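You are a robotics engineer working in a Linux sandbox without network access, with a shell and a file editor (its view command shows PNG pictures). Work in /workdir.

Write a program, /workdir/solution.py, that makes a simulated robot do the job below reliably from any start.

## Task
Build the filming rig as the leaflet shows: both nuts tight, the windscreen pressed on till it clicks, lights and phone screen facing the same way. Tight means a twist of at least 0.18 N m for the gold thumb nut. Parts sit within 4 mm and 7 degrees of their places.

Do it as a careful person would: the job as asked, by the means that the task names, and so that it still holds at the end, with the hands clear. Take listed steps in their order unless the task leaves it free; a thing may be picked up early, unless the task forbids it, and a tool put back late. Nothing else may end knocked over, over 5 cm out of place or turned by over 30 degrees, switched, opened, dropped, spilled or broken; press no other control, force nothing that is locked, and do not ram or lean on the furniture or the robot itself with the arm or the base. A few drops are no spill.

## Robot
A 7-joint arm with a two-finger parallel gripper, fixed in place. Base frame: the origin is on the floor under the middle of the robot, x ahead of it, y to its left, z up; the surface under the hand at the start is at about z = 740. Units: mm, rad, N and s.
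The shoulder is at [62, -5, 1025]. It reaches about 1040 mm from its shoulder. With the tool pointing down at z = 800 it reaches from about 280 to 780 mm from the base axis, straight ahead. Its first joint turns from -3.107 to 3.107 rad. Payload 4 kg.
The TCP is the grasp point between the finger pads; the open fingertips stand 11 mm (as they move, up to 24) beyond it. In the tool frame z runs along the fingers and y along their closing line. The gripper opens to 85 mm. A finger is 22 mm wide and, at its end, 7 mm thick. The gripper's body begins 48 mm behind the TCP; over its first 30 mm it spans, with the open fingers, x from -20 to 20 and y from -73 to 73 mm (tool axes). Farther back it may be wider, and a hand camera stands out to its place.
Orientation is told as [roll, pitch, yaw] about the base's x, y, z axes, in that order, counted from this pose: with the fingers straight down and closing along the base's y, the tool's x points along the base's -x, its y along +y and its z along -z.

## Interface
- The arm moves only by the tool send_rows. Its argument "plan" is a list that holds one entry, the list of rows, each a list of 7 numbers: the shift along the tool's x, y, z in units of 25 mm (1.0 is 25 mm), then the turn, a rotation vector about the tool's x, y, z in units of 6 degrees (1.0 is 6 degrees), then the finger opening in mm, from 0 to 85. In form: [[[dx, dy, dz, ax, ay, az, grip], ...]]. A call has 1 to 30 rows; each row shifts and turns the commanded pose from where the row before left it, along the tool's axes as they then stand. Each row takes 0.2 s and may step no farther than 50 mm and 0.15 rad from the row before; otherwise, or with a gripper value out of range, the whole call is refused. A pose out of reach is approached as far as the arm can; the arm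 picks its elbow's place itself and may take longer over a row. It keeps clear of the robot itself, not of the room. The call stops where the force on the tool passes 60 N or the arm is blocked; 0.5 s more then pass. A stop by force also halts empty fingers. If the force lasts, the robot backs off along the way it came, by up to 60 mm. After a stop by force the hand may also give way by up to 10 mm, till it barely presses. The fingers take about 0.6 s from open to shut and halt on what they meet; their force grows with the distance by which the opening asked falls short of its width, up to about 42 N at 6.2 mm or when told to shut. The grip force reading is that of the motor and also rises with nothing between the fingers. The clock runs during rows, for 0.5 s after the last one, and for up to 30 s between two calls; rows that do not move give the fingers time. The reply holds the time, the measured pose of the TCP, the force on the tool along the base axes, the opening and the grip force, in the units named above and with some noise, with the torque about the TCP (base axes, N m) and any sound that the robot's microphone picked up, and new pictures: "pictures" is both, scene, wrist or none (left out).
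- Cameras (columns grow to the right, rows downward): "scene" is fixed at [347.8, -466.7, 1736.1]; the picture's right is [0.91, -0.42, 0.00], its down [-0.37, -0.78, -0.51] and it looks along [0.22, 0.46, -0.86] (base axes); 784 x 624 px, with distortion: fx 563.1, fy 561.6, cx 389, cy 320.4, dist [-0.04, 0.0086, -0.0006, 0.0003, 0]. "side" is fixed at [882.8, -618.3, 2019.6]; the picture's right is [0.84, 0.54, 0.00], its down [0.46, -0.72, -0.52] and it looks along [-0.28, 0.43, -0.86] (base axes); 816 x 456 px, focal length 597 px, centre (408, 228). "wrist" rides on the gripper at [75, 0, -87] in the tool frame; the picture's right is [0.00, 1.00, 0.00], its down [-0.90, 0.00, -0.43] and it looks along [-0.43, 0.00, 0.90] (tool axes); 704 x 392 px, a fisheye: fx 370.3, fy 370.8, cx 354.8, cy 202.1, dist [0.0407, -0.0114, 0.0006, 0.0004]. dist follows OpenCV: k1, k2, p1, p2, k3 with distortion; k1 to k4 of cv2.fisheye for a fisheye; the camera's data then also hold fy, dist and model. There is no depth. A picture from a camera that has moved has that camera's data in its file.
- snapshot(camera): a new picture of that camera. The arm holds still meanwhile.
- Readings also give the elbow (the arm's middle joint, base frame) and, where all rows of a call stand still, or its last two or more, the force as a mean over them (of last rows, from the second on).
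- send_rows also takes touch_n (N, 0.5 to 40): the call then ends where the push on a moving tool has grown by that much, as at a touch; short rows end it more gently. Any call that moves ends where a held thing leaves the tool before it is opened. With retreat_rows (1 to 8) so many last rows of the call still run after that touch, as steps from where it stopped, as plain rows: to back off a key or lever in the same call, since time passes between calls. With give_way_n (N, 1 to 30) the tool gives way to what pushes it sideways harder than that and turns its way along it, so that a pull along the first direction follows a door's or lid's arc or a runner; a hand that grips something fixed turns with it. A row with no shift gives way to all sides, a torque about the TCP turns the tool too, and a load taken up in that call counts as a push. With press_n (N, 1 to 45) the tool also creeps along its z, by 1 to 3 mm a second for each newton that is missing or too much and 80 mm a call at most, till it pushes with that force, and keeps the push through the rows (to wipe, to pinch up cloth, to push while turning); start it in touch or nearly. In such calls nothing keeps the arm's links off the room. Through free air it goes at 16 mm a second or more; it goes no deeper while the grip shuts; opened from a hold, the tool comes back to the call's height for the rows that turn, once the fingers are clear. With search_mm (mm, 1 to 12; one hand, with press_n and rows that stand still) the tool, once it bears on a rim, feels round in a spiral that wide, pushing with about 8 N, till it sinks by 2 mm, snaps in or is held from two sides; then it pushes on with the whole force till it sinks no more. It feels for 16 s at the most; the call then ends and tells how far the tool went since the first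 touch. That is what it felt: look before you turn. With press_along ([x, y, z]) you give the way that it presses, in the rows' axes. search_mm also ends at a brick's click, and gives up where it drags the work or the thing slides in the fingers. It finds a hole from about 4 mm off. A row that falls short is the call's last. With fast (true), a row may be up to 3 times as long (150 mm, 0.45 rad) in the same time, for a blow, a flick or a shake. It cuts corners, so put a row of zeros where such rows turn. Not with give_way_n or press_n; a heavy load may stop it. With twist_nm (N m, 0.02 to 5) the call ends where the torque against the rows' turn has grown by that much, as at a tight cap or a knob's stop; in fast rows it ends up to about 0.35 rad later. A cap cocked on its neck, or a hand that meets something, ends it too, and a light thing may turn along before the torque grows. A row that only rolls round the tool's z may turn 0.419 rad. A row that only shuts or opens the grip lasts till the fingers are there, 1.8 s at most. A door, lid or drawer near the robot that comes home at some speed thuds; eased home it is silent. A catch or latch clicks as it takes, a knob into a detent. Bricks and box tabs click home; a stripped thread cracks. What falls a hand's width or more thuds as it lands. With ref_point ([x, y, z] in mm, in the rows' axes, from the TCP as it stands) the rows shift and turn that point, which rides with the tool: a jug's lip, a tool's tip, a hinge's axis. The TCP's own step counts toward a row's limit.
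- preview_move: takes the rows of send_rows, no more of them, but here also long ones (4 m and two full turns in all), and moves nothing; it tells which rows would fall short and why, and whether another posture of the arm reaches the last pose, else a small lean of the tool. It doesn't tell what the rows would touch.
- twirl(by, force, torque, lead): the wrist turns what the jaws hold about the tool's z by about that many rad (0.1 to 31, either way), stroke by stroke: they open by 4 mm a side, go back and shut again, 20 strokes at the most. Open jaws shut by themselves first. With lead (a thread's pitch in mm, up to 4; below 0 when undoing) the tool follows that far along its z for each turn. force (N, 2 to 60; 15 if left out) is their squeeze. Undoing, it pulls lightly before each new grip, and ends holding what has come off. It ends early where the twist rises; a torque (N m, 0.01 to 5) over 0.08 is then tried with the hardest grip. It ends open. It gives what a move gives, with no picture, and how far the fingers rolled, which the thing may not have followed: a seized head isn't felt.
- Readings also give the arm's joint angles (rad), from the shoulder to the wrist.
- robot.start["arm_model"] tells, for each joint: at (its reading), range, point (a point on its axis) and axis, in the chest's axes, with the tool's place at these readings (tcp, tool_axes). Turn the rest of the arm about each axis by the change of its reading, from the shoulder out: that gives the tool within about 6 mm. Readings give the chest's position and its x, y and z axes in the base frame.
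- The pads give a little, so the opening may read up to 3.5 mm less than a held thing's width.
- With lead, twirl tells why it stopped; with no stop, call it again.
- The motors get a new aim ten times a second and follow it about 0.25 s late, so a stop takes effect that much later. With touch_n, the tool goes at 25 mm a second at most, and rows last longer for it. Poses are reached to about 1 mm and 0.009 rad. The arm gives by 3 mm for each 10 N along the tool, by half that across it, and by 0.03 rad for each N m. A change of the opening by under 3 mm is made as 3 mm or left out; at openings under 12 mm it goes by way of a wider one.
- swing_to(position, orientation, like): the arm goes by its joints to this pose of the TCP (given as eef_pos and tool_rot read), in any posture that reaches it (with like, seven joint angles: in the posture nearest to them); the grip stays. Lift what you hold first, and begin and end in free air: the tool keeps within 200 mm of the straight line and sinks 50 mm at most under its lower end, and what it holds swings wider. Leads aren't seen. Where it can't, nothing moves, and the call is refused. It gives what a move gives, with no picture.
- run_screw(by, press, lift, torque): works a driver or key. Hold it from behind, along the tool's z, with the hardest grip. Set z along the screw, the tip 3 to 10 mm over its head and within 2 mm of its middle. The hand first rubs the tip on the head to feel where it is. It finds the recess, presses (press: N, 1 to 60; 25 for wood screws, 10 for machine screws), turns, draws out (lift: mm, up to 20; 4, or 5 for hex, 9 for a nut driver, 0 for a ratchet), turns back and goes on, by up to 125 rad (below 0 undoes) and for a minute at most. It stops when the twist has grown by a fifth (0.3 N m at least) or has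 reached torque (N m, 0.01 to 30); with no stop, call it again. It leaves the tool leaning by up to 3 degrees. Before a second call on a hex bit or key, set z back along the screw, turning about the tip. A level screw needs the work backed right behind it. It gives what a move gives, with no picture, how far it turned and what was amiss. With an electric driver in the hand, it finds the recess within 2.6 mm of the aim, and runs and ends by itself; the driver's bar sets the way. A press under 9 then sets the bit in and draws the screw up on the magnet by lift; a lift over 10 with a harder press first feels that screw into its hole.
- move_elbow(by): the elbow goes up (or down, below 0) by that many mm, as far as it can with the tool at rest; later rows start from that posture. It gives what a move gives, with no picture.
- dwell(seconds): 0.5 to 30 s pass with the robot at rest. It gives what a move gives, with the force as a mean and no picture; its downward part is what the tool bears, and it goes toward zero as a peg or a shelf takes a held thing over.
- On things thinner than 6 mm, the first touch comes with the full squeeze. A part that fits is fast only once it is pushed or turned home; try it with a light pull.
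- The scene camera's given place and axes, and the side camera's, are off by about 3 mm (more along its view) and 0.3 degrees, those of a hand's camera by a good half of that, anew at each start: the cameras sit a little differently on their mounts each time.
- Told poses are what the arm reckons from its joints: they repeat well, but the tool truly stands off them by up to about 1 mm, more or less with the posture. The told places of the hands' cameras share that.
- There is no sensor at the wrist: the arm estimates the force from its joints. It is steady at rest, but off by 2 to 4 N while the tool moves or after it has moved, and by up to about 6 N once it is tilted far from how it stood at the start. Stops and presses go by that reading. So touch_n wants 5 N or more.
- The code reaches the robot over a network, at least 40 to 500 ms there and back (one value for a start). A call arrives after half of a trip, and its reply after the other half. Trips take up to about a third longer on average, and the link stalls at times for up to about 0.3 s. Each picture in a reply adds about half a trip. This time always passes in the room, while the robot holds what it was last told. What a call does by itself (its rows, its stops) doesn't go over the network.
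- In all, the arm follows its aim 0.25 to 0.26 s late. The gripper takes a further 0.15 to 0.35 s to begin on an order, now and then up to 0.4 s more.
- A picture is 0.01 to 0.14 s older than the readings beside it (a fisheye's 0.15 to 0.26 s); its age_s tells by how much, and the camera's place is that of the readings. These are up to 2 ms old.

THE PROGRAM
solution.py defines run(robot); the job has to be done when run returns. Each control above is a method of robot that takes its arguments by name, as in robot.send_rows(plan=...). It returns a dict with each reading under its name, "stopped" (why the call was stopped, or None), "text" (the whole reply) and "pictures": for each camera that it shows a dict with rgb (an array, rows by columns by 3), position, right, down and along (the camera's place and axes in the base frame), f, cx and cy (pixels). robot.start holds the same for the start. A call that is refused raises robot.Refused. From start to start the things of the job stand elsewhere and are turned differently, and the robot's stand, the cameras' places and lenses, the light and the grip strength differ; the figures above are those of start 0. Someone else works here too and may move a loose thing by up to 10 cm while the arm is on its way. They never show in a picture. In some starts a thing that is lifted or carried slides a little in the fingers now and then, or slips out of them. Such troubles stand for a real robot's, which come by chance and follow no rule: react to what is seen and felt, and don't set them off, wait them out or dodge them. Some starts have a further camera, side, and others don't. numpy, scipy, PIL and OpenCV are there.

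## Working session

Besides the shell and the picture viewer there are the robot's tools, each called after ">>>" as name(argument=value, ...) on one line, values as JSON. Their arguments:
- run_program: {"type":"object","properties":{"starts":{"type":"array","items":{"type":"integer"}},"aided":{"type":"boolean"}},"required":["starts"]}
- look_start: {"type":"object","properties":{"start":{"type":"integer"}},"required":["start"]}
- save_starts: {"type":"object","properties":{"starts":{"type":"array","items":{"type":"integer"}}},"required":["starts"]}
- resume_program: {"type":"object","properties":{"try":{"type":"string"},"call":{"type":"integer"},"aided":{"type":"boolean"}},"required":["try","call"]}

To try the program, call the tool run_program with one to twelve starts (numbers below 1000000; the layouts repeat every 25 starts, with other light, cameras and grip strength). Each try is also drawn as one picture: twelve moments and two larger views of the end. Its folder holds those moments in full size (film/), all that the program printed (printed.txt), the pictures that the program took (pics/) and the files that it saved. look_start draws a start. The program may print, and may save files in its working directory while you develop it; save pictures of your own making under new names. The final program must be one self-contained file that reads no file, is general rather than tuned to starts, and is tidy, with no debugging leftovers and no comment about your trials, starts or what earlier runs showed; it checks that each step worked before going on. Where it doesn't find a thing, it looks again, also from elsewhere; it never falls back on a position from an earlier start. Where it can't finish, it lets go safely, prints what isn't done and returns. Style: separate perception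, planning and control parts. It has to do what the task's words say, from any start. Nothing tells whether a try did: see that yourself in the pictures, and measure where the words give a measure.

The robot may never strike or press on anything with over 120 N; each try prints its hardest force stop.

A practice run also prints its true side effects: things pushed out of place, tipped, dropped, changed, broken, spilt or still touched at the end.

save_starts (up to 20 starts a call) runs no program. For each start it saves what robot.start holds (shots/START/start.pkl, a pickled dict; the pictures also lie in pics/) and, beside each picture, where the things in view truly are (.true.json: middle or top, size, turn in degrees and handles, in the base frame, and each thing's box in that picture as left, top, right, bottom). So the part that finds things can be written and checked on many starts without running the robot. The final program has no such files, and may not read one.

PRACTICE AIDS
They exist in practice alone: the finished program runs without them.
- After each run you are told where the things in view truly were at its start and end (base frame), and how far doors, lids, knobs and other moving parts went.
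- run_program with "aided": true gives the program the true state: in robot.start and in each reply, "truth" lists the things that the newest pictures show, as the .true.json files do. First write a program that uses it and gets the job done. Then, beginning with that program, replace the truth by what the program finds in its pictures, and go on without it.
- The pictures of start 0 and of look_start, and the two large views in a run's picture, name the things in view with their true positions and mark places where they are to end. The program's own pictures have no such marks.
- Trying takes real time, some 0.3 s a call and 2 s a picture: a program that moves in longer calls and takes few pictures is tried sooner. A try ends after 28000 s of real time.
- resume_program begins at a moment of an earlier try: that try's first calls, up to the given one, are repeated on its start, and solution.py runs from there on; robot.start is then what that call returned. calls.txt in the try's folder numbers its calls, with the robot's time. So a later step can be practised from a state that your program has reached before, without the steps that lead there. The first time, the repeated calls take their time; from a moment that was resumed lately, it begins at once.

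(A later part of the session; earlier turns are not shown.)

>>> run_program(starts=[253,254,255,256,257,258,259], aided=false)

```text
start 253: the program ran to its end; ended at 1214 s after 422 calls; force stops 0; side effects: none; picture: runs/041_start253/film.png
truly, at the start (base frame, mm): filming rig base middle [501.0, 262.0, 786.0], turned -177.0 degrees; white battery pack middle [502.0, 403.0, 752.0], turned -175.0 degrees; pink rig bar middle [667.0, 197.0, 748.0], turned -88.0 degrees; stand ring light middle [590.0, -211.0, 827.0], turned 180.0 degrees; blue phone cradle middle [358.0, -21.0, 773.0], turned 93.0 degrees; grey fill light middle [466.0, -254.0, 771.0], turned 64.0 degrees; red microphone mount middle [685.0, -76.0, 760.0], turned 163.0 degrees; black pop shield middle [590.0, 59.0, 806.0], turned 180.0 degrees; purple phone middle [627.0, 590.0, 814.0], turned -31.0 degrees; yellow light filter middle [592.0, 529.0, 780.0], turned -31.0 degrees; silver pencil microphone middle [568.0, 490.0, 797.0], turned -31.0 degrees; gold thumb nut middle [568.0, 165.0, 747.0], turned 135.0 degrees; gold thumb nut middle [474.0, -79.0, 747.0], turned 69.0 degrees; orange windscreen middle [495.0, 729.0, 760.0], turned 140.0 degrees; peg block middle [590.0, -76.0, 751.0], turned -90.0 degrees
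truly, at the end (base frame, mm): filming rig base middle [501.0, 262.0, 786.0], turned -177.0 degrees; white battery pack middle [501.0, 262.0, 766.0], turned -177.0 degrees; pink rig bar middle [501.0, 262.0, 814.0], turned -177.0 degrees; stand ring light middle [323.0, 254.0, 887.0], turned 2.0 degrees; blue phone cradle middle [501.0, 262.0, 840.0], turned -178.0 degrees; grey fill light middle [678.0, 270.0, 847.0], turned 3.0 degrees; red microphone mount middle [619.0, 251.0, 837.0], turned 2.0 degrees; black pop shield middle [620.0, 227.0, 894.0], turned -178.0 degrees; purple phone middle [501.0, 262.0, 912.0], turned 2.0 degrees; yellow light filter middle [679.0, 264.0, 876.0], turned 3.0 degrees; silver pencil microphone middle [618.0, 267.0, 889.0], turned -29.0 degrees; gold thumb nut middle [571.0, 265.0, 829.0], turned 125.0 degrees; gold thumb nut middle [431.0, 259.0, 829.0], turned 62.0 degrees; orange windscreen middle [618.0, 267.0, 936.0], turned 172.0 degrees; peg block middle [590.0, -76.0, 751.0], turned -90.0 degrees
The rig is built.

start 254: the program ran to its end; ended at 1690 s after 637 calls; force stops 0; side effects: none; picture: runs/041_start254/film.png
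truly, at the start (base frame, mm): filming rig base middle [612.0, 135.0, 786.0], turned -90.0 degrees; white battery pack middle [484.0, 469.0, 752.0], turned 13.0 degrees; pink rig bar middle [467.0, 195.0, 748.0], turned -104.0 degrees; stand ring light middle [626.0, -345.0, 827.0], turned 176.0 degrees; blue phone cradle middle [487.0, -205.0, 773.0], turned -109.0 degrees; grey fill light middle [727.0, -140.0, 751.0], turned 30.0 degrees; red microphone mount middle [776.0, 46.0, 760.0], turned 143.0 degrees; black pop shield middle [645.0, -76.0, 806.0], turned 176.0 degrees; purple phone middle [591.0, 457.0, 814.0], turned 25.0 degrees; yellow light filter middle [620.0, 393.0, 780.0], turned 25.0 degrees; silver pencil microphone middle [639.0, 351.0, 797.0], turned 25.0 degrees; gold thumb nut middle [472.0, -45.0, 747.0], turned 150.0 degrees; gold thumb nut middle [707.0, 112.0, 747.0], turned 33.0 degrees; orange windscreen middle [830.0, 364.0, 760.0], turned 74.0 degrees; slotted block middle [616.0, 401.0, 752.0], turned 115.0 degrees
truly, at the end (base frame, mm): filming rig base middle [610.0, 126.0, 786.0], turned -108.0 degrees; white battery pack middle [610.0, 126.0, 766.0], turned 72.0 degrees; pink rig bar middle [610.0, 127.0, 814.0], turned -108.0 degrees; stand ring light middle [555.0, -43.0, 887.0], turned 72.0 degrees; blue phone cradle middle [610.0, 127.0, 840.0], turned -108.0 degrees; grey fill light middle [666.0, 296.0, 847.0], turned 72.0 degrees; red microphone mount middle [661.0, 234.0, 837.0], turned 72.0 degrees; black pop shield middle [684.0, 227.0, 894.0], turned -108.0 degrees; purple phone middle [610.0, 128.0, 912.0], turned 72.0 degrees; yellow light filter middle [672.0, 295.0, 876.0], turned 72.0 degrees; silver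 pencil microphone middle [646.0, 239.0, 889.0], turned 12.0 degrees; gold thumb nut middle [588.0, 60.0, 829.0], turned 146.0 degrees; gold thumb nut middle [632.0, 193.0, 829.0], turned 30.0 degrees; orange windscreen middle [646.0, 239.0, 936.0], turned 51.0 degrees; filming rig leaflet middle [925.0, 69.0, 873.0], turned -86.0 degrees; peg block middle [635.0, -210.0, 751.0], turned -94.0 degrees
Setback: the fill light sits badly in the fingers.
Setback: the pop shield slipped out of the fingers.
The rig is built.

start 255: the program ran to its end; ended at 1174 s after 398 calls; force stops 0; side effects: none; picture: runs/041_start255/film.png
truly, at the start (base frame, mm): filming rig base middle [391.0, 215.0, 786.0], turned -161.0 degrees; white battery pack middle [683.0, 405.0, 752.0], turned -75.0 degrees; pink rig bar middle [658.0, 102.0, 748.0], turned -94.0 degrees; stand ring light middle [597.0, -415.0, 827.0], turned 180.0 degrees; blue phone cradle middle [340.0, -39.0, 773.0], turned 70.0 degrees; grey fill light middle [442.0, -429.0, 751.0], turned 134.0 degrees; red microphone mount middle [665.0, -252.0, 760.0], turned -8.0 degrees; black pop shield middle [597.0, -145.0, 806.0], turned 180.0 degrees; purple phone middle [574.0, 393.0, 814.0], turned -8.0 degrees; yellow light filter middle [564.0, 324.0, 780.0], turned -8.0 degrees; silver pencil microphone middle [558.0, 278.0, 797.0], turned -8.0 degrees; gold thumb nut middle [458.0, 63.0, 747.0], turned 67.0 degrees; gold thumb nut middle [463.0, -20.0, 747.0], turned -6.0 degrees; orange windscreen middle [413.0, 353.0, 760.0], turned -30.0 degrees; slotted block middle [566.0, 333.0, 752.0], turned 82.0 degrees; filming rig leaflet middle [851.0, 58.0, 873.0], turned -79.0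 degrees
truly, at the end (base frame, mm): filming rig base middle [396.0, 200.0, 786.0], turned -170.0 degrees; white battery pack middle [396.0, 200.0, 766.0], turned 10.0 degrees; pink rig bar middle [396.0, 199.0, 814.0], turned -170.0 degrees; stand ring light middle [220.0, 170.0, 887.0], turned 10.0 degrees; blue phone cradle middle [396.0, 199.0, 840.0], turned 9.0 degrees; grey fill light middle [571.0, 228.0, 847.0], turned 10.0 degrees; red microphone mount middle [515.0, 203.0, 837.0], turned 10.0 degrees; black pop shield middle [519.0, 180.0, 894.0], turned -170.0 degrees; purple phone middle [396.0, 199.0, 912.0], turned 9.0 degrees; yellow light filter middle [572.0, 222.0, 876.0], turned 10.0 degrees; silver pencil microphone middle [513.0, 219.0, 889.0], turned -19.0 degrees; gold thumb nut middle [327.0, 188.0, 829.0], turned 59.0 degrees; gold thumb nut middle [465.0, 211.0, 829.0], turned -14.0 degrees; orange windscreen middle [513.0, 219.0, 936.0], turned -21.0 degrees; slotted block middle [566.0, 333.0, 752.0], turned 83.0 degrees
The rig is built.

start 256: the program ran to its end; ended at 1744 s after 578 calls; force stops 0; side effects: none; picture: runs/041_start256/film.png
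truly, at the start (base frame, mm): filming rig base middle [576.0, 184.0, 786.0], turned -147.0 degrees; white battery pack middle [742.0, 461.0, 752.0], turned 56.0 degrees; pink rig bar middle [758.0, 155.0, 748.0], turned 90.0 degrees; stand ring light middle [662.0, -348.0, 827.0], turned -180.0 degrees; blue phone cradle middle [572.0, -283.0, 773.0], turned 29.0 degrees; grey fill light middle [598.0, 9.0, 751.0], turned 2.0 degrees; red microphone mount middle [736.0, -147.0, 760.0], turned 15.0 degrees; black pop shield middle [660.0, -78.0, 806.0], turned -180.0 degrees; purple phone middle [545.0, 480.0, 814.0], turned 27.0 degrees; yellow light filter middle [576.0, 417.0, 780.0], turned 27.0 degrees; silver pencil microphone middle [597.0, 376.0, 797.0], turned 27.0 degrees; gold thumb nut middle [553.0, -8.0, 747.0], turned 112.0 degrees; gold thumb nut middle [441.0, -3.0, 747.0], turned 3.0 degrees; orange windscreen middle [648.0, 579.0, 760.0], turned -54.0 degrees; slotted block middle [572.0, 425.0, 752.0], turned 117.0 degrees
truly, at the end (base frame, mm): filming rig base middle [577.0, 185.0, 786.0], turned -147.0 degrees; white battery pack middle [577.0, 185.0, 766.0], turned -147.0 degrees; pink rig bar middle [577.0, 185.0, 814.0], turned 33.0 degrees; stand ring light middle [726.0, 282.0, 887.0], turned -147.0 degrees; blue phone cradle middle [577.0, 185.0, 840.0], turned 33.0 degrees; grey fill light middle [427.0, 89.0, 847.0], turned -147.0 degrees; red microphone mount middle [469.0, 134.0, 837.0], turned -147.0 degrees; black pop shield middle [456.0, 155.0, 894.0], turned -147.0 degrees; purple phone middle [577.0, 185.0, 912.0], turned -147.0 degrees; yellow light filter middle [424.0, 94.0, 876.0], turned 33.0 degrees; silver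 pencil microphone middle [477.0, 121.0, 889.0], turned 32.0 degrees; gold thumb nut middle [518.0, 147.0, 829.0], turned 112.0 degrees; gold thumb nut middle [635.0, 222.0, 829.0], turned -4.0 degrees; orange windscreen middle [477.0, 121.0, 936.0], turned -24.0 degrees; filming rig leaflet middle [933.0, 193.0, 873.0], turned -87.0 degrees; slotted block middle [572.0, 425.0, 752.0], turned 117.0 degrees
Setback: the fingers missed the fill light.
Setback: the arm was stopped on its way.
Setback: the arm was stopped on its way.
The rig is built.

start 257: the program ran to its end; ended at 1347 s after 505 calls; force stops 0; side effects: none; picture: runs/041_start257/film.png
truly, at the start (base frame, mm): filming rig base middle [477.0, 158.0, 786.0], turned -134.0 degrees; white battery pack middle [370.0, 357.0, 752.0], turned 100.0 degrees; pink rig bar middle [682.0, 371.0, 748.0], turned -86.0 degrees; stand ring light middle [581.0, -325.0, 827.0], turned 177.0 degrees; blue phone cradle middle [812.0, -234.0, 773.0], turned -156.0 degrees; grey fill light middle [700.0, -66.0, 751.0], turned -101.0 degrees; red microphone mount middle [375.0, -94.0, 760.0], turned -148.0 degrees; black pop shield middle [597.0, -55.0, 806.0], turned 177.0 degrees; purple phone middle [559.0, 488.0, 814.0], turned 1.0 degrees; yellow light filter middle [561.0, 418.0, 780.0], turned 1.0 degrees; silver pencil microphone middle [562.0, 372.0, 797.0], turned 1.0 degrees; gold thumb nut middle [838.0, -121.0, 747.0], turned -66.0 degrees; gold thumb nut middle [430.0, -2.0, 747.0], turned -22.0 degrees; orange windscreen middle [589.0, 308.0, 760.0], turned 94.0 degrees; peg block middle [589.0, -190.0, 751.0], turned -93.0 degrees
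truly, at the end (base frame, mm): filming rig base middle [478.0, 159.0, 786.0], turned -135.0 degrees; white battery pack middle [478.0, 159.0, 766.0], turned 46.0 degrees; pink rig bar middle [478.0, 159.0, 814.0], turned -135.0 degrees; stand ring light middle [603.0, 286.0, 887.0], turned -135.0 degrees; blue phone cradle middle [478.0, 160.0, 840.0], turned -134.0 degrees; grey fill light middle [353.0, 33.0, 847.0], turned -135.0 degrees; red microphone mount middle [384.0, 86.0, 837.0], turned -134.0 degrees; black pop shield middle [367.0, 103.0, 894.0], turned -134.0 degrees; purple phone middle [478.0, 160.0, 912.0], turned -134.0 degrees; yellow light filter middle [349.0, 37.0, 876.0], turned 45.0 degrees; silver pencil microphone middle [395.0, 76.0, 889.0], turned 20.0 degrees; gold thumb nut middle [429.0, 109.0, 829.0], turned -72.0 degrees; gold thumb nut middle [527.0, 209.0, 829.0], turned 10.0 degrees; orange windscreen middle [395.0, 76.0, 936.0], turned 88.0 degrees; filming rig leaflet middle [841.0, 247.0, 873.0], turned -93.0 degrees; peg block middle [589.0, -190.0, 751.0], turned -93.0 degrees
Setback: the ring light slipped out of the fingers.
The rig is built.

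start 258: the program ran to its end; ended at 1574 s after 506 calls; force stops 0; side effects: none; picture: runs/041_start258/film.png
truly, at the start (base frame, mm): filming rig base middle [438.0, 49.0, 786.0], turned -6.0 degrees; white battery pack middle [562.0, 185.0, 752.0], turned 163.0 degrees; pink rig bar middle [665.0, 85.0, 748.0], turned -90.0 degrees; stand ring light middle [558.0, -391.0, 827.0], turned 174.0 degrees; blue phone cradle middle [743.0, -226.0, 773.0], turned 114.0 degrees; grey fill light middle [603.0, -11.0, 751.0], turned 176.0 degrees; red microphone mount middle [657.0, -186.0, 760.0], turned 9.0 degrees; black pop shield middle [585.0, -122.0, 806.0], turned 174.0 degrees; purple phone middle [538.0, 504.0, 814.0], turned 6.0 degrees; yellow light filter middle [545.0, 435.0, 780.0], turned 6.0 degrees; silver pencil microphone middle [549.0, 389.0, 797.0], turned 6.0 degrees; gold thumb nut middle [578.0, 280.0, 747.0], turned 96.0 degrees; gold thumb nut middle [455.0, -217.0, 747.0], turned -174.0 degrees; orange windscreen middle [333.0, 233.0, 760.0], turned 158.0 degrees; peg block middle [571.0, -257.0, 751.0], turned -96.0 degrees
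truly, at the end (base frame, mm): filming rig base middle [438.0, 49.0, 786.0], turned -6.0 degrees; white battery pack middle [438.0, 49.0, 766.0], turned 174.0 degrees; pink rig bar middle [438.0, 50.0, 814.0], turned 174.0 degrees; stand ring light middle [261.0, 67.0, 887.0], turned -6.0 degrees; blue phone cradle middle [438.0, 49.0, 840.0], turned 174.0 degrees; grey fill light middle [615.0, 32.0, 847.0], turned -6.0 degrees; red microphone mount middle [554.0, 22.0, 837.0], turned -6.0 degrees; black pop shield middle [585.0, -122.0, 806.0], turned 174.0 degrees; purple phone middle [438.0, 49.0, 912.0], turned -6.0 degrees; yellow light filter middle [636.0, 36.0, 741.0], turned 166.0 degrees; silver pencil microphone middle [555.0, 38.0, 889.0], turned -2.0 degrees; gold thumb nut middle [368.0, 56.0, 829.0], turned 79.0 degrees; gold thumb nut middle [507.0, 42.0, 829.0], turned 163.0 degrees; orange windscreen middle [333.0, 233.0, 760.0], turned 158.0 degrees; peg block middle [571.0, -257.0, 751.0], turned -96.0 degrees
Setback: the light filter slipped out of the fingers.
Setback: no way was found to take the light filter.
Setback: no way was found to take the light filter.
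Setback: no way was found to take the light filter.
Setback: no way was found to take the light filter.
Setback: no way was found to take the light filter.
Not done: these parts are not fitted: light filter (step 6), pop shield (step 7), windscreen (step 7).

start 259: the program ran to its end; ended at 1369 s after 500 calls; force stops 0; side effects: none; picture: runs/041_start259/film.png
truly, at the start (base frame, mm): filming rig base middle [559.0, 145.0, 786.0], turned -93.0 degrees; white battery pack middle [672.0, 376.0, 752.0], turned -108.0 degrees; pink rig bar middle [426.0, 225.0, 748.0], turned -102.0 degrees; stand ring light middle [599.0, -306.0, 827.0], turned 178.0 degrees; blue phone cradle middle [370.0, -143.0, 773.0], turned 37.0 degrees; grey fill light middle [710.0, -83.0, 751.0], turned 80.0 degrees; red microphone mount middle [667.0, 46.0, 760.0], turned -3.0 degrees; black pop shield middle [609.0, -36.0, 806.0], turned 178.0 degrees; purple phone middle [550.0, 564.0, 814.0], turned 11.0 degrees; yellow light filter middle [564.0, 495.0, 780.0], turned 11.0 degrees; silver pencil microphone middle [573.0, 450.0, 797.0], turned 11.0 degrees; gold thumb nut middle [720.0, 63.0, 747.0], turned -77.0 degrees; gold thumb nut middle [454.0, -48.0, 747.0], turned 33.0 degrees; orange windscreen middle [451.0, 529.0, 760.0], turned 80.0 degrees; peg block middle [604.0, -171.0, 751.0], turned -92.0 degrees
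truly, at the end (base frame, mm): filming rig base middle [559.0, 145.0, 786.0], turned -93.0 degrees; white battery pack middle [559.0, 145.0, 766.0], turned -93.0 degrees; pink rig bar middle [559.0, 145.0, 814.0], turned -93.0 degrees; stand ring light middle [567.0, 323.0, 887.0], turned -92.0 degrees; blue phone cradle middle [559.0, 145.0, 840.0], turned 87.0 degrees; grey fill light middle [550.0, -33.0, 847.0], turned -93.0 degrees; red microphone mount middle [538.0, 28.0, 837.0], turned -93.0 degrees; black pop shield middle [514.0, 29.0, 894.0], turned -93.0 degrees; purple phone middle [558.0, 145.0, 912.0], turned -93.0 degrees; yellow light filter middle [544.0, -33.0, 876.0], turned 88.0 degrees; silver pencil microphone middle [553.0, 27.0, 889.0], turned 0.0 degrees; gold thumb nut middle [562.0, 215.0, 829.0], turned -91.0 degrees; gold thumb nut middle [556.0, 75.0, 829.0], turned 17.0 degrees; orange windscreen middle [553.0, 27.0, 936.0], turned 22.0 degrees; filming rig leaflet middle [865.0, 196.0, 873.0], turned -95.0 degrees; peg block middle [604.0, -171.0, 751.0], turned -92.0 degrees
Setback: the thumb nut slipped out of the fingers.
Setback: the fill light slipped out of the fingers.
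The rig is built.
```

View /workdir/runs/041_start258/film.png

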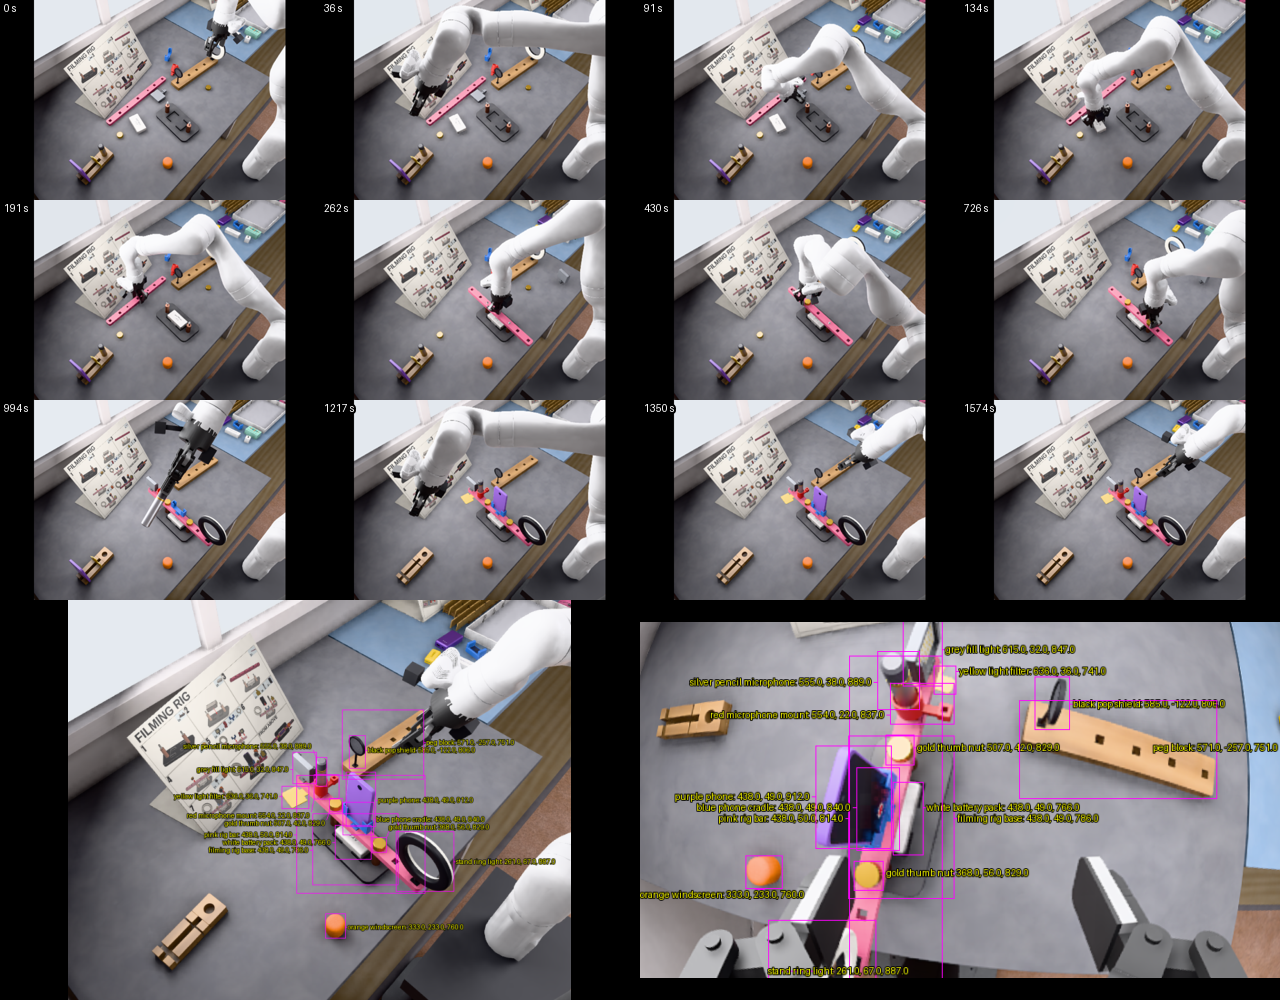

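View /workdir/runs/041_start256/film.png

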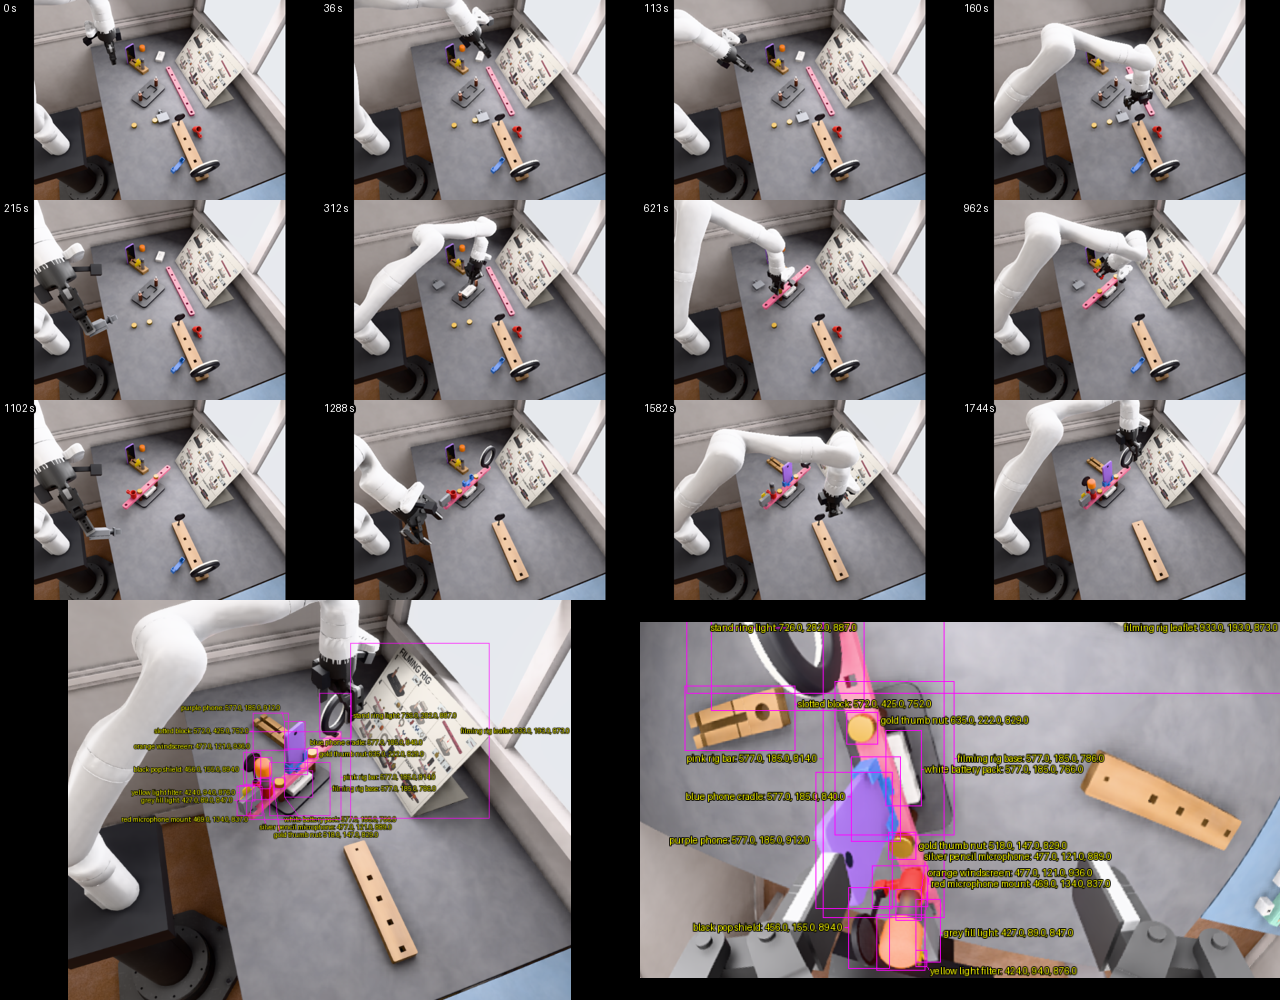

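```bash
cd /workdir; cp solution.py tmp/final_v33.py; ls runs/041_start258 runs/041_start258/pics | head -20; ls runs/041_start258/pics | wc -l; tail -5 runs/041_start258/calls.txt; cat src/65_steps.py
```

```text
runs/041_start258:
calls.txt
film
film.png
pics
printed.txt
solution.py

runs/041_start258/pics:
000_scene.json
000_scene.png
000_side.json
000_side.png
000_wrist.json
000_wrist.png
001_wrist.json
001_wrist.png
007_wrist.json
007_wrist.png
011_wrist.json
278
491 1552.9 s send_rows
492 1555.2 s send_rows
493 1556.2 s send_rows
494 1557.3 s send_rows
495 1573.5 s send_rows

# =====================================================================================
# Planning: the steps of the build
# =====================================================================================

REGRASP, FAILED = 3.5, 100.0
DRAG_LEVER, DRAG_GRIP = 100.0, 72.0


def seat_targets(world, seat):
    """The poses, all equally right, that the part may have in its seat."""
    return [Target(frame, seat) for frame in seat.kind.alike(world.the(seat.host).frame @ pose(seat.place))]


def seat_room(world, seat):
    """How far a part, in its seat and on the way down to it, stays from all that is not part of the rig.
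    For a nut, the hand that turns it counts too."""
    space = Space(world, *(t for t in world.things if t.seat or t.kind in (BASE, seat.kind)))
    frames = [target.frame for target in seat_targets(world, seat)]
    if seat.kind is NUT:
        return space.clearance(hand_body(42), *(frame @ pose(26 * Z, FINGERS_DOWN) for frame in frames))
    return space.clearance(part_body(seat.kind), *(shifted(frames[0], up * Z) for up in range(0, 70, 14)))


def pressing_pose(world, thing):
    """The tool's pose and the fingers' opening with which the fingertips touch a seated part's top.
    Its height is reckoned from the table's, which is known better than the camera sees it."""
    kind, opening, space = thing.kind, 20 if thing.kind is MOUNT else 0, Space(world, thing)
    top = kind.skin[norm(kind.skin[:, :2]) < 17, 2].max() + TABLE_Z - world.the(BASE).frame[2, 3]
    tools = [thing.frame @ pose((top + tip_reach(opening)) * Z, turn(yaw * Z) @ FINGERS_DOWN)
             for yaw in np.arange(4) * math.pi / 2]
    return min(tools, key=lambda tool: strain_along(shifted(tool, (HOVER + thing.seat.entry) * Z), tool)
               + crowding(space.clearance(hand_body(opening), tool))), opening


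def topmost(world, thing):
    """The part through which a part of the rig can be pressed down."""
    over = [rider for rider in world.riders(thing) if norm(rider.frame[:2, 3] - thing.frame[:2, 3]) < 10]
    return max([thing] + over, key=lambda part: part.frame[2, 3])


def free_places(world, thing, count=3):
    """Roomy places on the table, within easy reach and away from where the bar will be."""
    places = np.array([SHOULDER * (1, 1, 0) + far * heading(a) + TABLE_Z * Z
                       for far in range(320, 650, 25) for a in spread(-2, 2, 0.06)])
    places = places[world.inset(places) > 45 + thing.kind.radius]
    solids = Solids.union([world.solids(thing), BAR.shape.solids.moved(world.the(BASE).frame)])
    room = np.min([solids.distances(places + z * Z).min(1) for z in (10, 70, 130)], axis=0) - thing.kind.radius
    worth = np.where(room > 8, np.minimum(room, 90) - 0.15 * np.abs(norm(places[:, :2] - SHOULDER[:2]) - 470), -np.inf)
    found = []
    while len(found) < count and np.isfinite(worth.max(initial=-np.inf)):
        found.append(places[worth.argmax()])
        worth[norm(places - found[-1]) < 110] = -np.inf
    return found


def resting_poses(kind, down, place):
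    return [kind.resting(down, place, yaw) for yaw in spread(0, 2 * math.pi, math.pi / 4)]


def relays(world, thing, frames, onward, bound):
    """Those of the poses on the table from which the thing can go on to one of the onward targets."""
    found = []
    for frame in frames:
        second = TransferPlanner(*world.with_moved(thing, frame)).best(onward, bound - REGRASP)
        if second:
            rolls = [0] if thing.kind.turns or tilt_of(frame) < 0.1 else spread(0, 2 * math.pi, math.pi / 6)
            found += [Target(frame @ pose(rot=turn(a * Z)), cost=second.cost + REGRASP) for a in rolls]
            bound = min(bound, second.cost + REGRASP + 2)
    return found


def turned_targets(world, berth, quarters):
    return [Target(world.the(berth.host).frame @ pose(berth.place, turn(q * math.pi / 2 * Z)), berth) for q in quarters]


def block_targets(world, kind):
    """The poses in which a flat part can go back into the block that it came from."""
    return [target for stored, block_kind, place in STORES if stored is kind for block in world.all(block_kind)
            if norm(apply(block.frame, np.array(place)) - world.origins[kind]) < 8
            for target in turned_targets(world, Seat(0, kind, block_kind, place, 18, 7, 0),
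                                         range(4) if block_kind is PEG_BLOCK else (1, 3))]


def berth_targets(world, seat):
    """Where a part that cannot stand can be stuck upright, to be taken anew:
    turned another way in its own seat, or in its block."""
    pegged = seat.kind in (RING_LIGHT, POP_SHIELD)
    quarters = [q for q in (1, 2, 3) if (pegged if q % 2 else seat.kind.turns == 1)]
    return turned_targets(world, replace(seat, panel=0), quarters) + block_targets(world, seat.kind)


def plan_transfer(world, thing, seat=None):
    """The next transfer that brings a thing toward its seat, or (without one) toward standing at a free place.
    Where that takes more than one grasp, the thing is first stood up or laid down handier."""
    kind, planner = thing.kind, TransferPlanner(world, thing)
    onward = seat_targets(world, seat) if seat else []
    best = planner.best(onward)
    if is_stored(thing) or (best and best.cost < REGRASP + 1.5) or not planner.can_take():
        return best
    places = free_places(world, thing)
    for rank, place in enumerate(places if kind.stands else []):
        frames = resting_poses(kind, kind.downs[0], place)
        standing = (relays(world, thing, frames, onward[:kind.turns or 12], FAILED) if seat
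                    else [Target(frame, cost=REGRASP) for frame in frames])
        onward += [replace(target, cost=target.cost + 0.2 * rank) for target in standing]
    for berth in berth_targets(world, seat) if seat and not kind.stands else []:
        onward += [replace(berth, cost=relay.cost + 5) for relay in relays(world, thing, [berth.frame], onward[:kind.turns], FAILED)]
    best = planner.best(onward)
    lying = sorted(kind.downs[kind.stands:], key=lambda down: thing.frame[2, :3] @ unit(down))
    for down, place in itertools.product(lying, places):
        bound = best.cost if best else FAILED
        if bound < 2 * REGRASP + 3:
            break
        better = planner.best(relays(world, thing, resting_poses(kind, down, place), onward, bound), bound)
        if better or best:
            return better or best
    return best


def plan_parking(world, thing, grasp):
    """Where a held part can be set down: best standing at a free place, else lying, else where it lay.
    What cannot stand may be left at a slant, from which it sinks onto its face."""
    kind = thing.kind
    targets = [] if is_stored(thing) else [Target(thing.frame, cost=5)]
    slants = (0,) if kind.stands else (0, 0.3, 0.6, 1.0, 1.6)
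    for place, down, slant in itertools.product(free_places(world, thing), kind.downs, slants):
        cost = 0 if kind.stands and down is kind.downs[0] else 3 + 3 * slant
        targets += [Target(frame, cost=cost) for some in resting_poses(kind, unit(down) - slant * Z, place)
                    for frame in (kind.alike(some) if not kind.turns else [some])]
    return best_target(Space(world, thing), kind, grasp, targets)


def shoving_paths(world, thing, way, far):
    """Yields the tool poses with which the shut fingertips come down behind a thing and push it this way."""
    body, space, own = hand_body(0), Space(world, thing), Space(World(world.table, [thing]))
    outward = bearing_of(thing.middle - SHOULDER)
    leans = [np.zeros(3)] + [tilt * DEG * heading(outward + a * DEG - math.pi / 2)
                             for tilt in (25, 45, 57) for a in (0, 40, -40, 90, -90, 180)]
    for lean, quarters in itertools.product(leans, range(4)):
        rot = turn(lean) @ turn((bearing_of(way) + quarters * math.pi / 2) * Z) @ FINGERS_DOWN
        at_middle = pose(thing.middle - tip_reach(0) * rot[:, 2], rot)
        at_middle[2, 3] = TABLE_Z + 1.8 - (body.points @ rot[2]).min()
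        starts = (shifted(at_middle, -back * way) for back in range(10, round(thing.kind.radius) + 60, 5))
        start = next((tool for tool in starts if posture(tool) is not None and
                      own.clearance(body, *(shifted(tool, up * Z) for up in range(0, 61, 15)), enough=3) > 3), None)
        if start is not None:
            end = shifted(start, (far + 6) * way)
            path = [shifted(start, 60 * Z), start, end, shifted(end, 60 * Z - 10 * way)]
            tools = [blend(a, b, share) for a, b in zip(path, path[1:]) for share in np.linspace(0, 1, 7)]
            if strain_along(*path) < math.inf and space.clearance(body, *tools, enough=1) > 1:
                yield path


def plan_shove(world, thing):
    """How to push a thing that cannot be taken where it lies to a place where it can: the tool's poses, or None."""
    space, body = Space(world, thing), part_body(thing.kind).moved(shifted(thing.frame, 2 * Z))
    need = min(space.clearance(body, np.eye(4), enough=-np.inf), 1) - 1.5
    inward = bearing_of(SHOULDER - thing.middle)
    bearings = sorted(np.arange(-180, 180, 15) * DEG, key=abs)
    for bound, far, bearing in itertools.product((3, 8), (50, 85, 120), bearings):
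        way = heading(inward + bearing)
        end = shifted(thing.frame, far * way)
        if (world.inset(apply(end, thing.kind.skin)).min() > 30
                and space.clearance(body, *(pose(d * way) for d in range(10, far + 11, 10)), enough=need) >= need
                and TransferPlanner(*world.with_moved(thing, end)).can_take(bound)):
            path = next(shoving_paths(world, thing, way, far), None)
            if path:
                return path
    return None


def plan_step(world, seat):
    """The loose thing that gets into the seat most easily, and its next transfer; (None, None) if none does."""
    plans = [(thing, plan_transfer(world, thing, seat)) for thing in world.loose(seat.kind)]
    return min((p for p in plans if p[1]), key=lambda p: p[1].cost, default=(None, None))


def hemmed_in(world, thing, grasp):
    """Whether a thing, or the hand that takes it, passes the rig too narrowly to count on it before the rig stands."""
    rig = Space(world, *(other for other in world.things if not other.seat))
    tool = grasp.tool_at(thing.kind, thing.frame)
    return min(rig.clearance(hand_body(round(grasp.opening)), tool, backed(tool, STAND_OFF / 2), shifted(tool, LIFT * Z)),
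               rig.clearance(part_body(thing.kind), shifted(thing.frame, LIFT * Z))) < 3


def rehearse(world, base_frame, bound=math.inf):
    """What each step of the build would cost with the base at this pose, and which things lie awkwardly for it.
    Ends early once the sum passes the bound."""
    trial, costs, awkward = world.with_moved(world.the(BASE), base_frame)[0], [], []
    for seat in trial.open_seats():
        targets, spare = seat_targets(trial, seat), trial.loose(seat.kind)
        cost, thing = 2 * crowding(seat_room(trial, seat) / 1.5 - 2), spare[0]
        if cost < FAILED:
            limit = FAILED if is_stored(thing) or seat.kind is BAR else REGRASP + 2
            plans = [(TransferPlanner(trial, thing).best(targets, limit), thing) for thing in spare]
            plan, thing = min(plans, key=lambda pair: pair[0].cost if pair[0] else FAILED)
            if not plan and limit < FAILED:
                awkward.append(world.things[trial.things.index(thing)])
                frames = (frame for place in free_places(trial, thing, 2)
                          for frame in resting_poses(thing.kind, thing.kind.downs[0], place)[::3])
                plan = next((relay for frame in frames for relay in relays(trial, thing, [frame], targets, 10)), None)
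                cost += 2
            elif plan and is_stored(thing) and hemmed_in(trial, thing, plan.grasp):
                cost += FAILED / 2
            cost += plan.cost if plan else FAILED
        costs.append(min(cost, FAILED))
        thing.frame, thing.seat = targets[0].frame, seat
        if sum(costs) > bound:
            break
    return costs, awkward


@dataclass
class Drag:
    """The base is drawn along by one post: it slides lengthwise, and turns about its other end."""
    side: int
    angle: float
    slide: float

    def base_at(self, frame, share=1.0):
        pivot = apply(frame, -self.side * DRAG_LEVER * X)
        return turned_about(frame @ pose(share * self.slide * X), share * self.angle * Z, pivot)

    def tools(self, frame, yaw):
        hand = pose((self.side * POST_X, 0, DRAG_GRIP), turn(yaw * Z) @ FINGERS_DOWN)
        return [self.base_at(frame, share) @ hand for share in np.linspace(0, 1, 7)]


def drag_path(world, drag):
    """The tool's poses for a drag, or None if the base or the hand has no room for it."""
    base = world.the(BASE)
    space = Space(world, base)
    frames = [drag.base_at(base.frame, share) for share in (0.3, 0.6, 1, 1.1)]
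    if space.clearance(part_body(BASE).moved(pose(6 * Z)), *frames) < 4:
        return None
    paths = [drag.tools(base.frame, yaw) for yaw in (0, math.pi)]
    paths = [path for path in paths if strain_along(*path) < math.inf and space.clearance(hand_body(40), *path) > 4]
    return min(paths, key=lambda path: strain_along(*path), default=None)


def rig_has_room(world, base_frame):
    trial = world.with_moved(world.the(BASE), base_frame)[0]
    for seat in trial.open_seats():
        if seat_room(trial, seat) < 4:
            return False
        thing = trial.loose(seat.kind)[0]
        thing.frame, thing.seat = seat_targets(trial, seat)[0].frame, seat
    return True


def plan_site(world, first_frame, drag_cost):
    """Chooses which way the rig faces and whether the base is first drawn a little aside, staying near its first pose.
    Gives the turn of the base's frame for that facing, the drag or None, and the things that will lie awkwardly."""
    now = world.the(BASE).frame
    drags = [Drag(side, angle * DEG, slide) for side in (1, -1) for angle in (0, 10, -10, 17, -17, 24, -24)
             for slide in (0, 15, -15, 28, -28, 40, -40) if angle or slide]
    best, bound, workable = None, math.inf, 0
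    for drag in [None] + sorted(drags, key=lambda drag: 4 * abs(drag.angle) + 0.03 * abs(drag.slide)):
        frame = drag.base_at(now) if drag else now
        if drag and (norm(frame[:3, 3] - first_frame[:3, 3]) > 44 or abs(frame[:3, 0] @ first_frame[:3, 1]) > 0.42):
            continue
        for facing in (np.eye(4), HALF_TURN):
            if not drag or (rig_has_room(world, frame @ facing) and drag_path(world, drag)):
                costs, awkward = rehearse(world, frame @ facing, bound)
                cost = sum(costs) + (drag_cost if drag else 0)
                if cost < bound:
                    best, bound = (facing, drag, awkward), cost
                workable += 1 if bound < FAILED / 2 else 0.2
        if bound < 28 or workable >= 5:
            break
    return best
```

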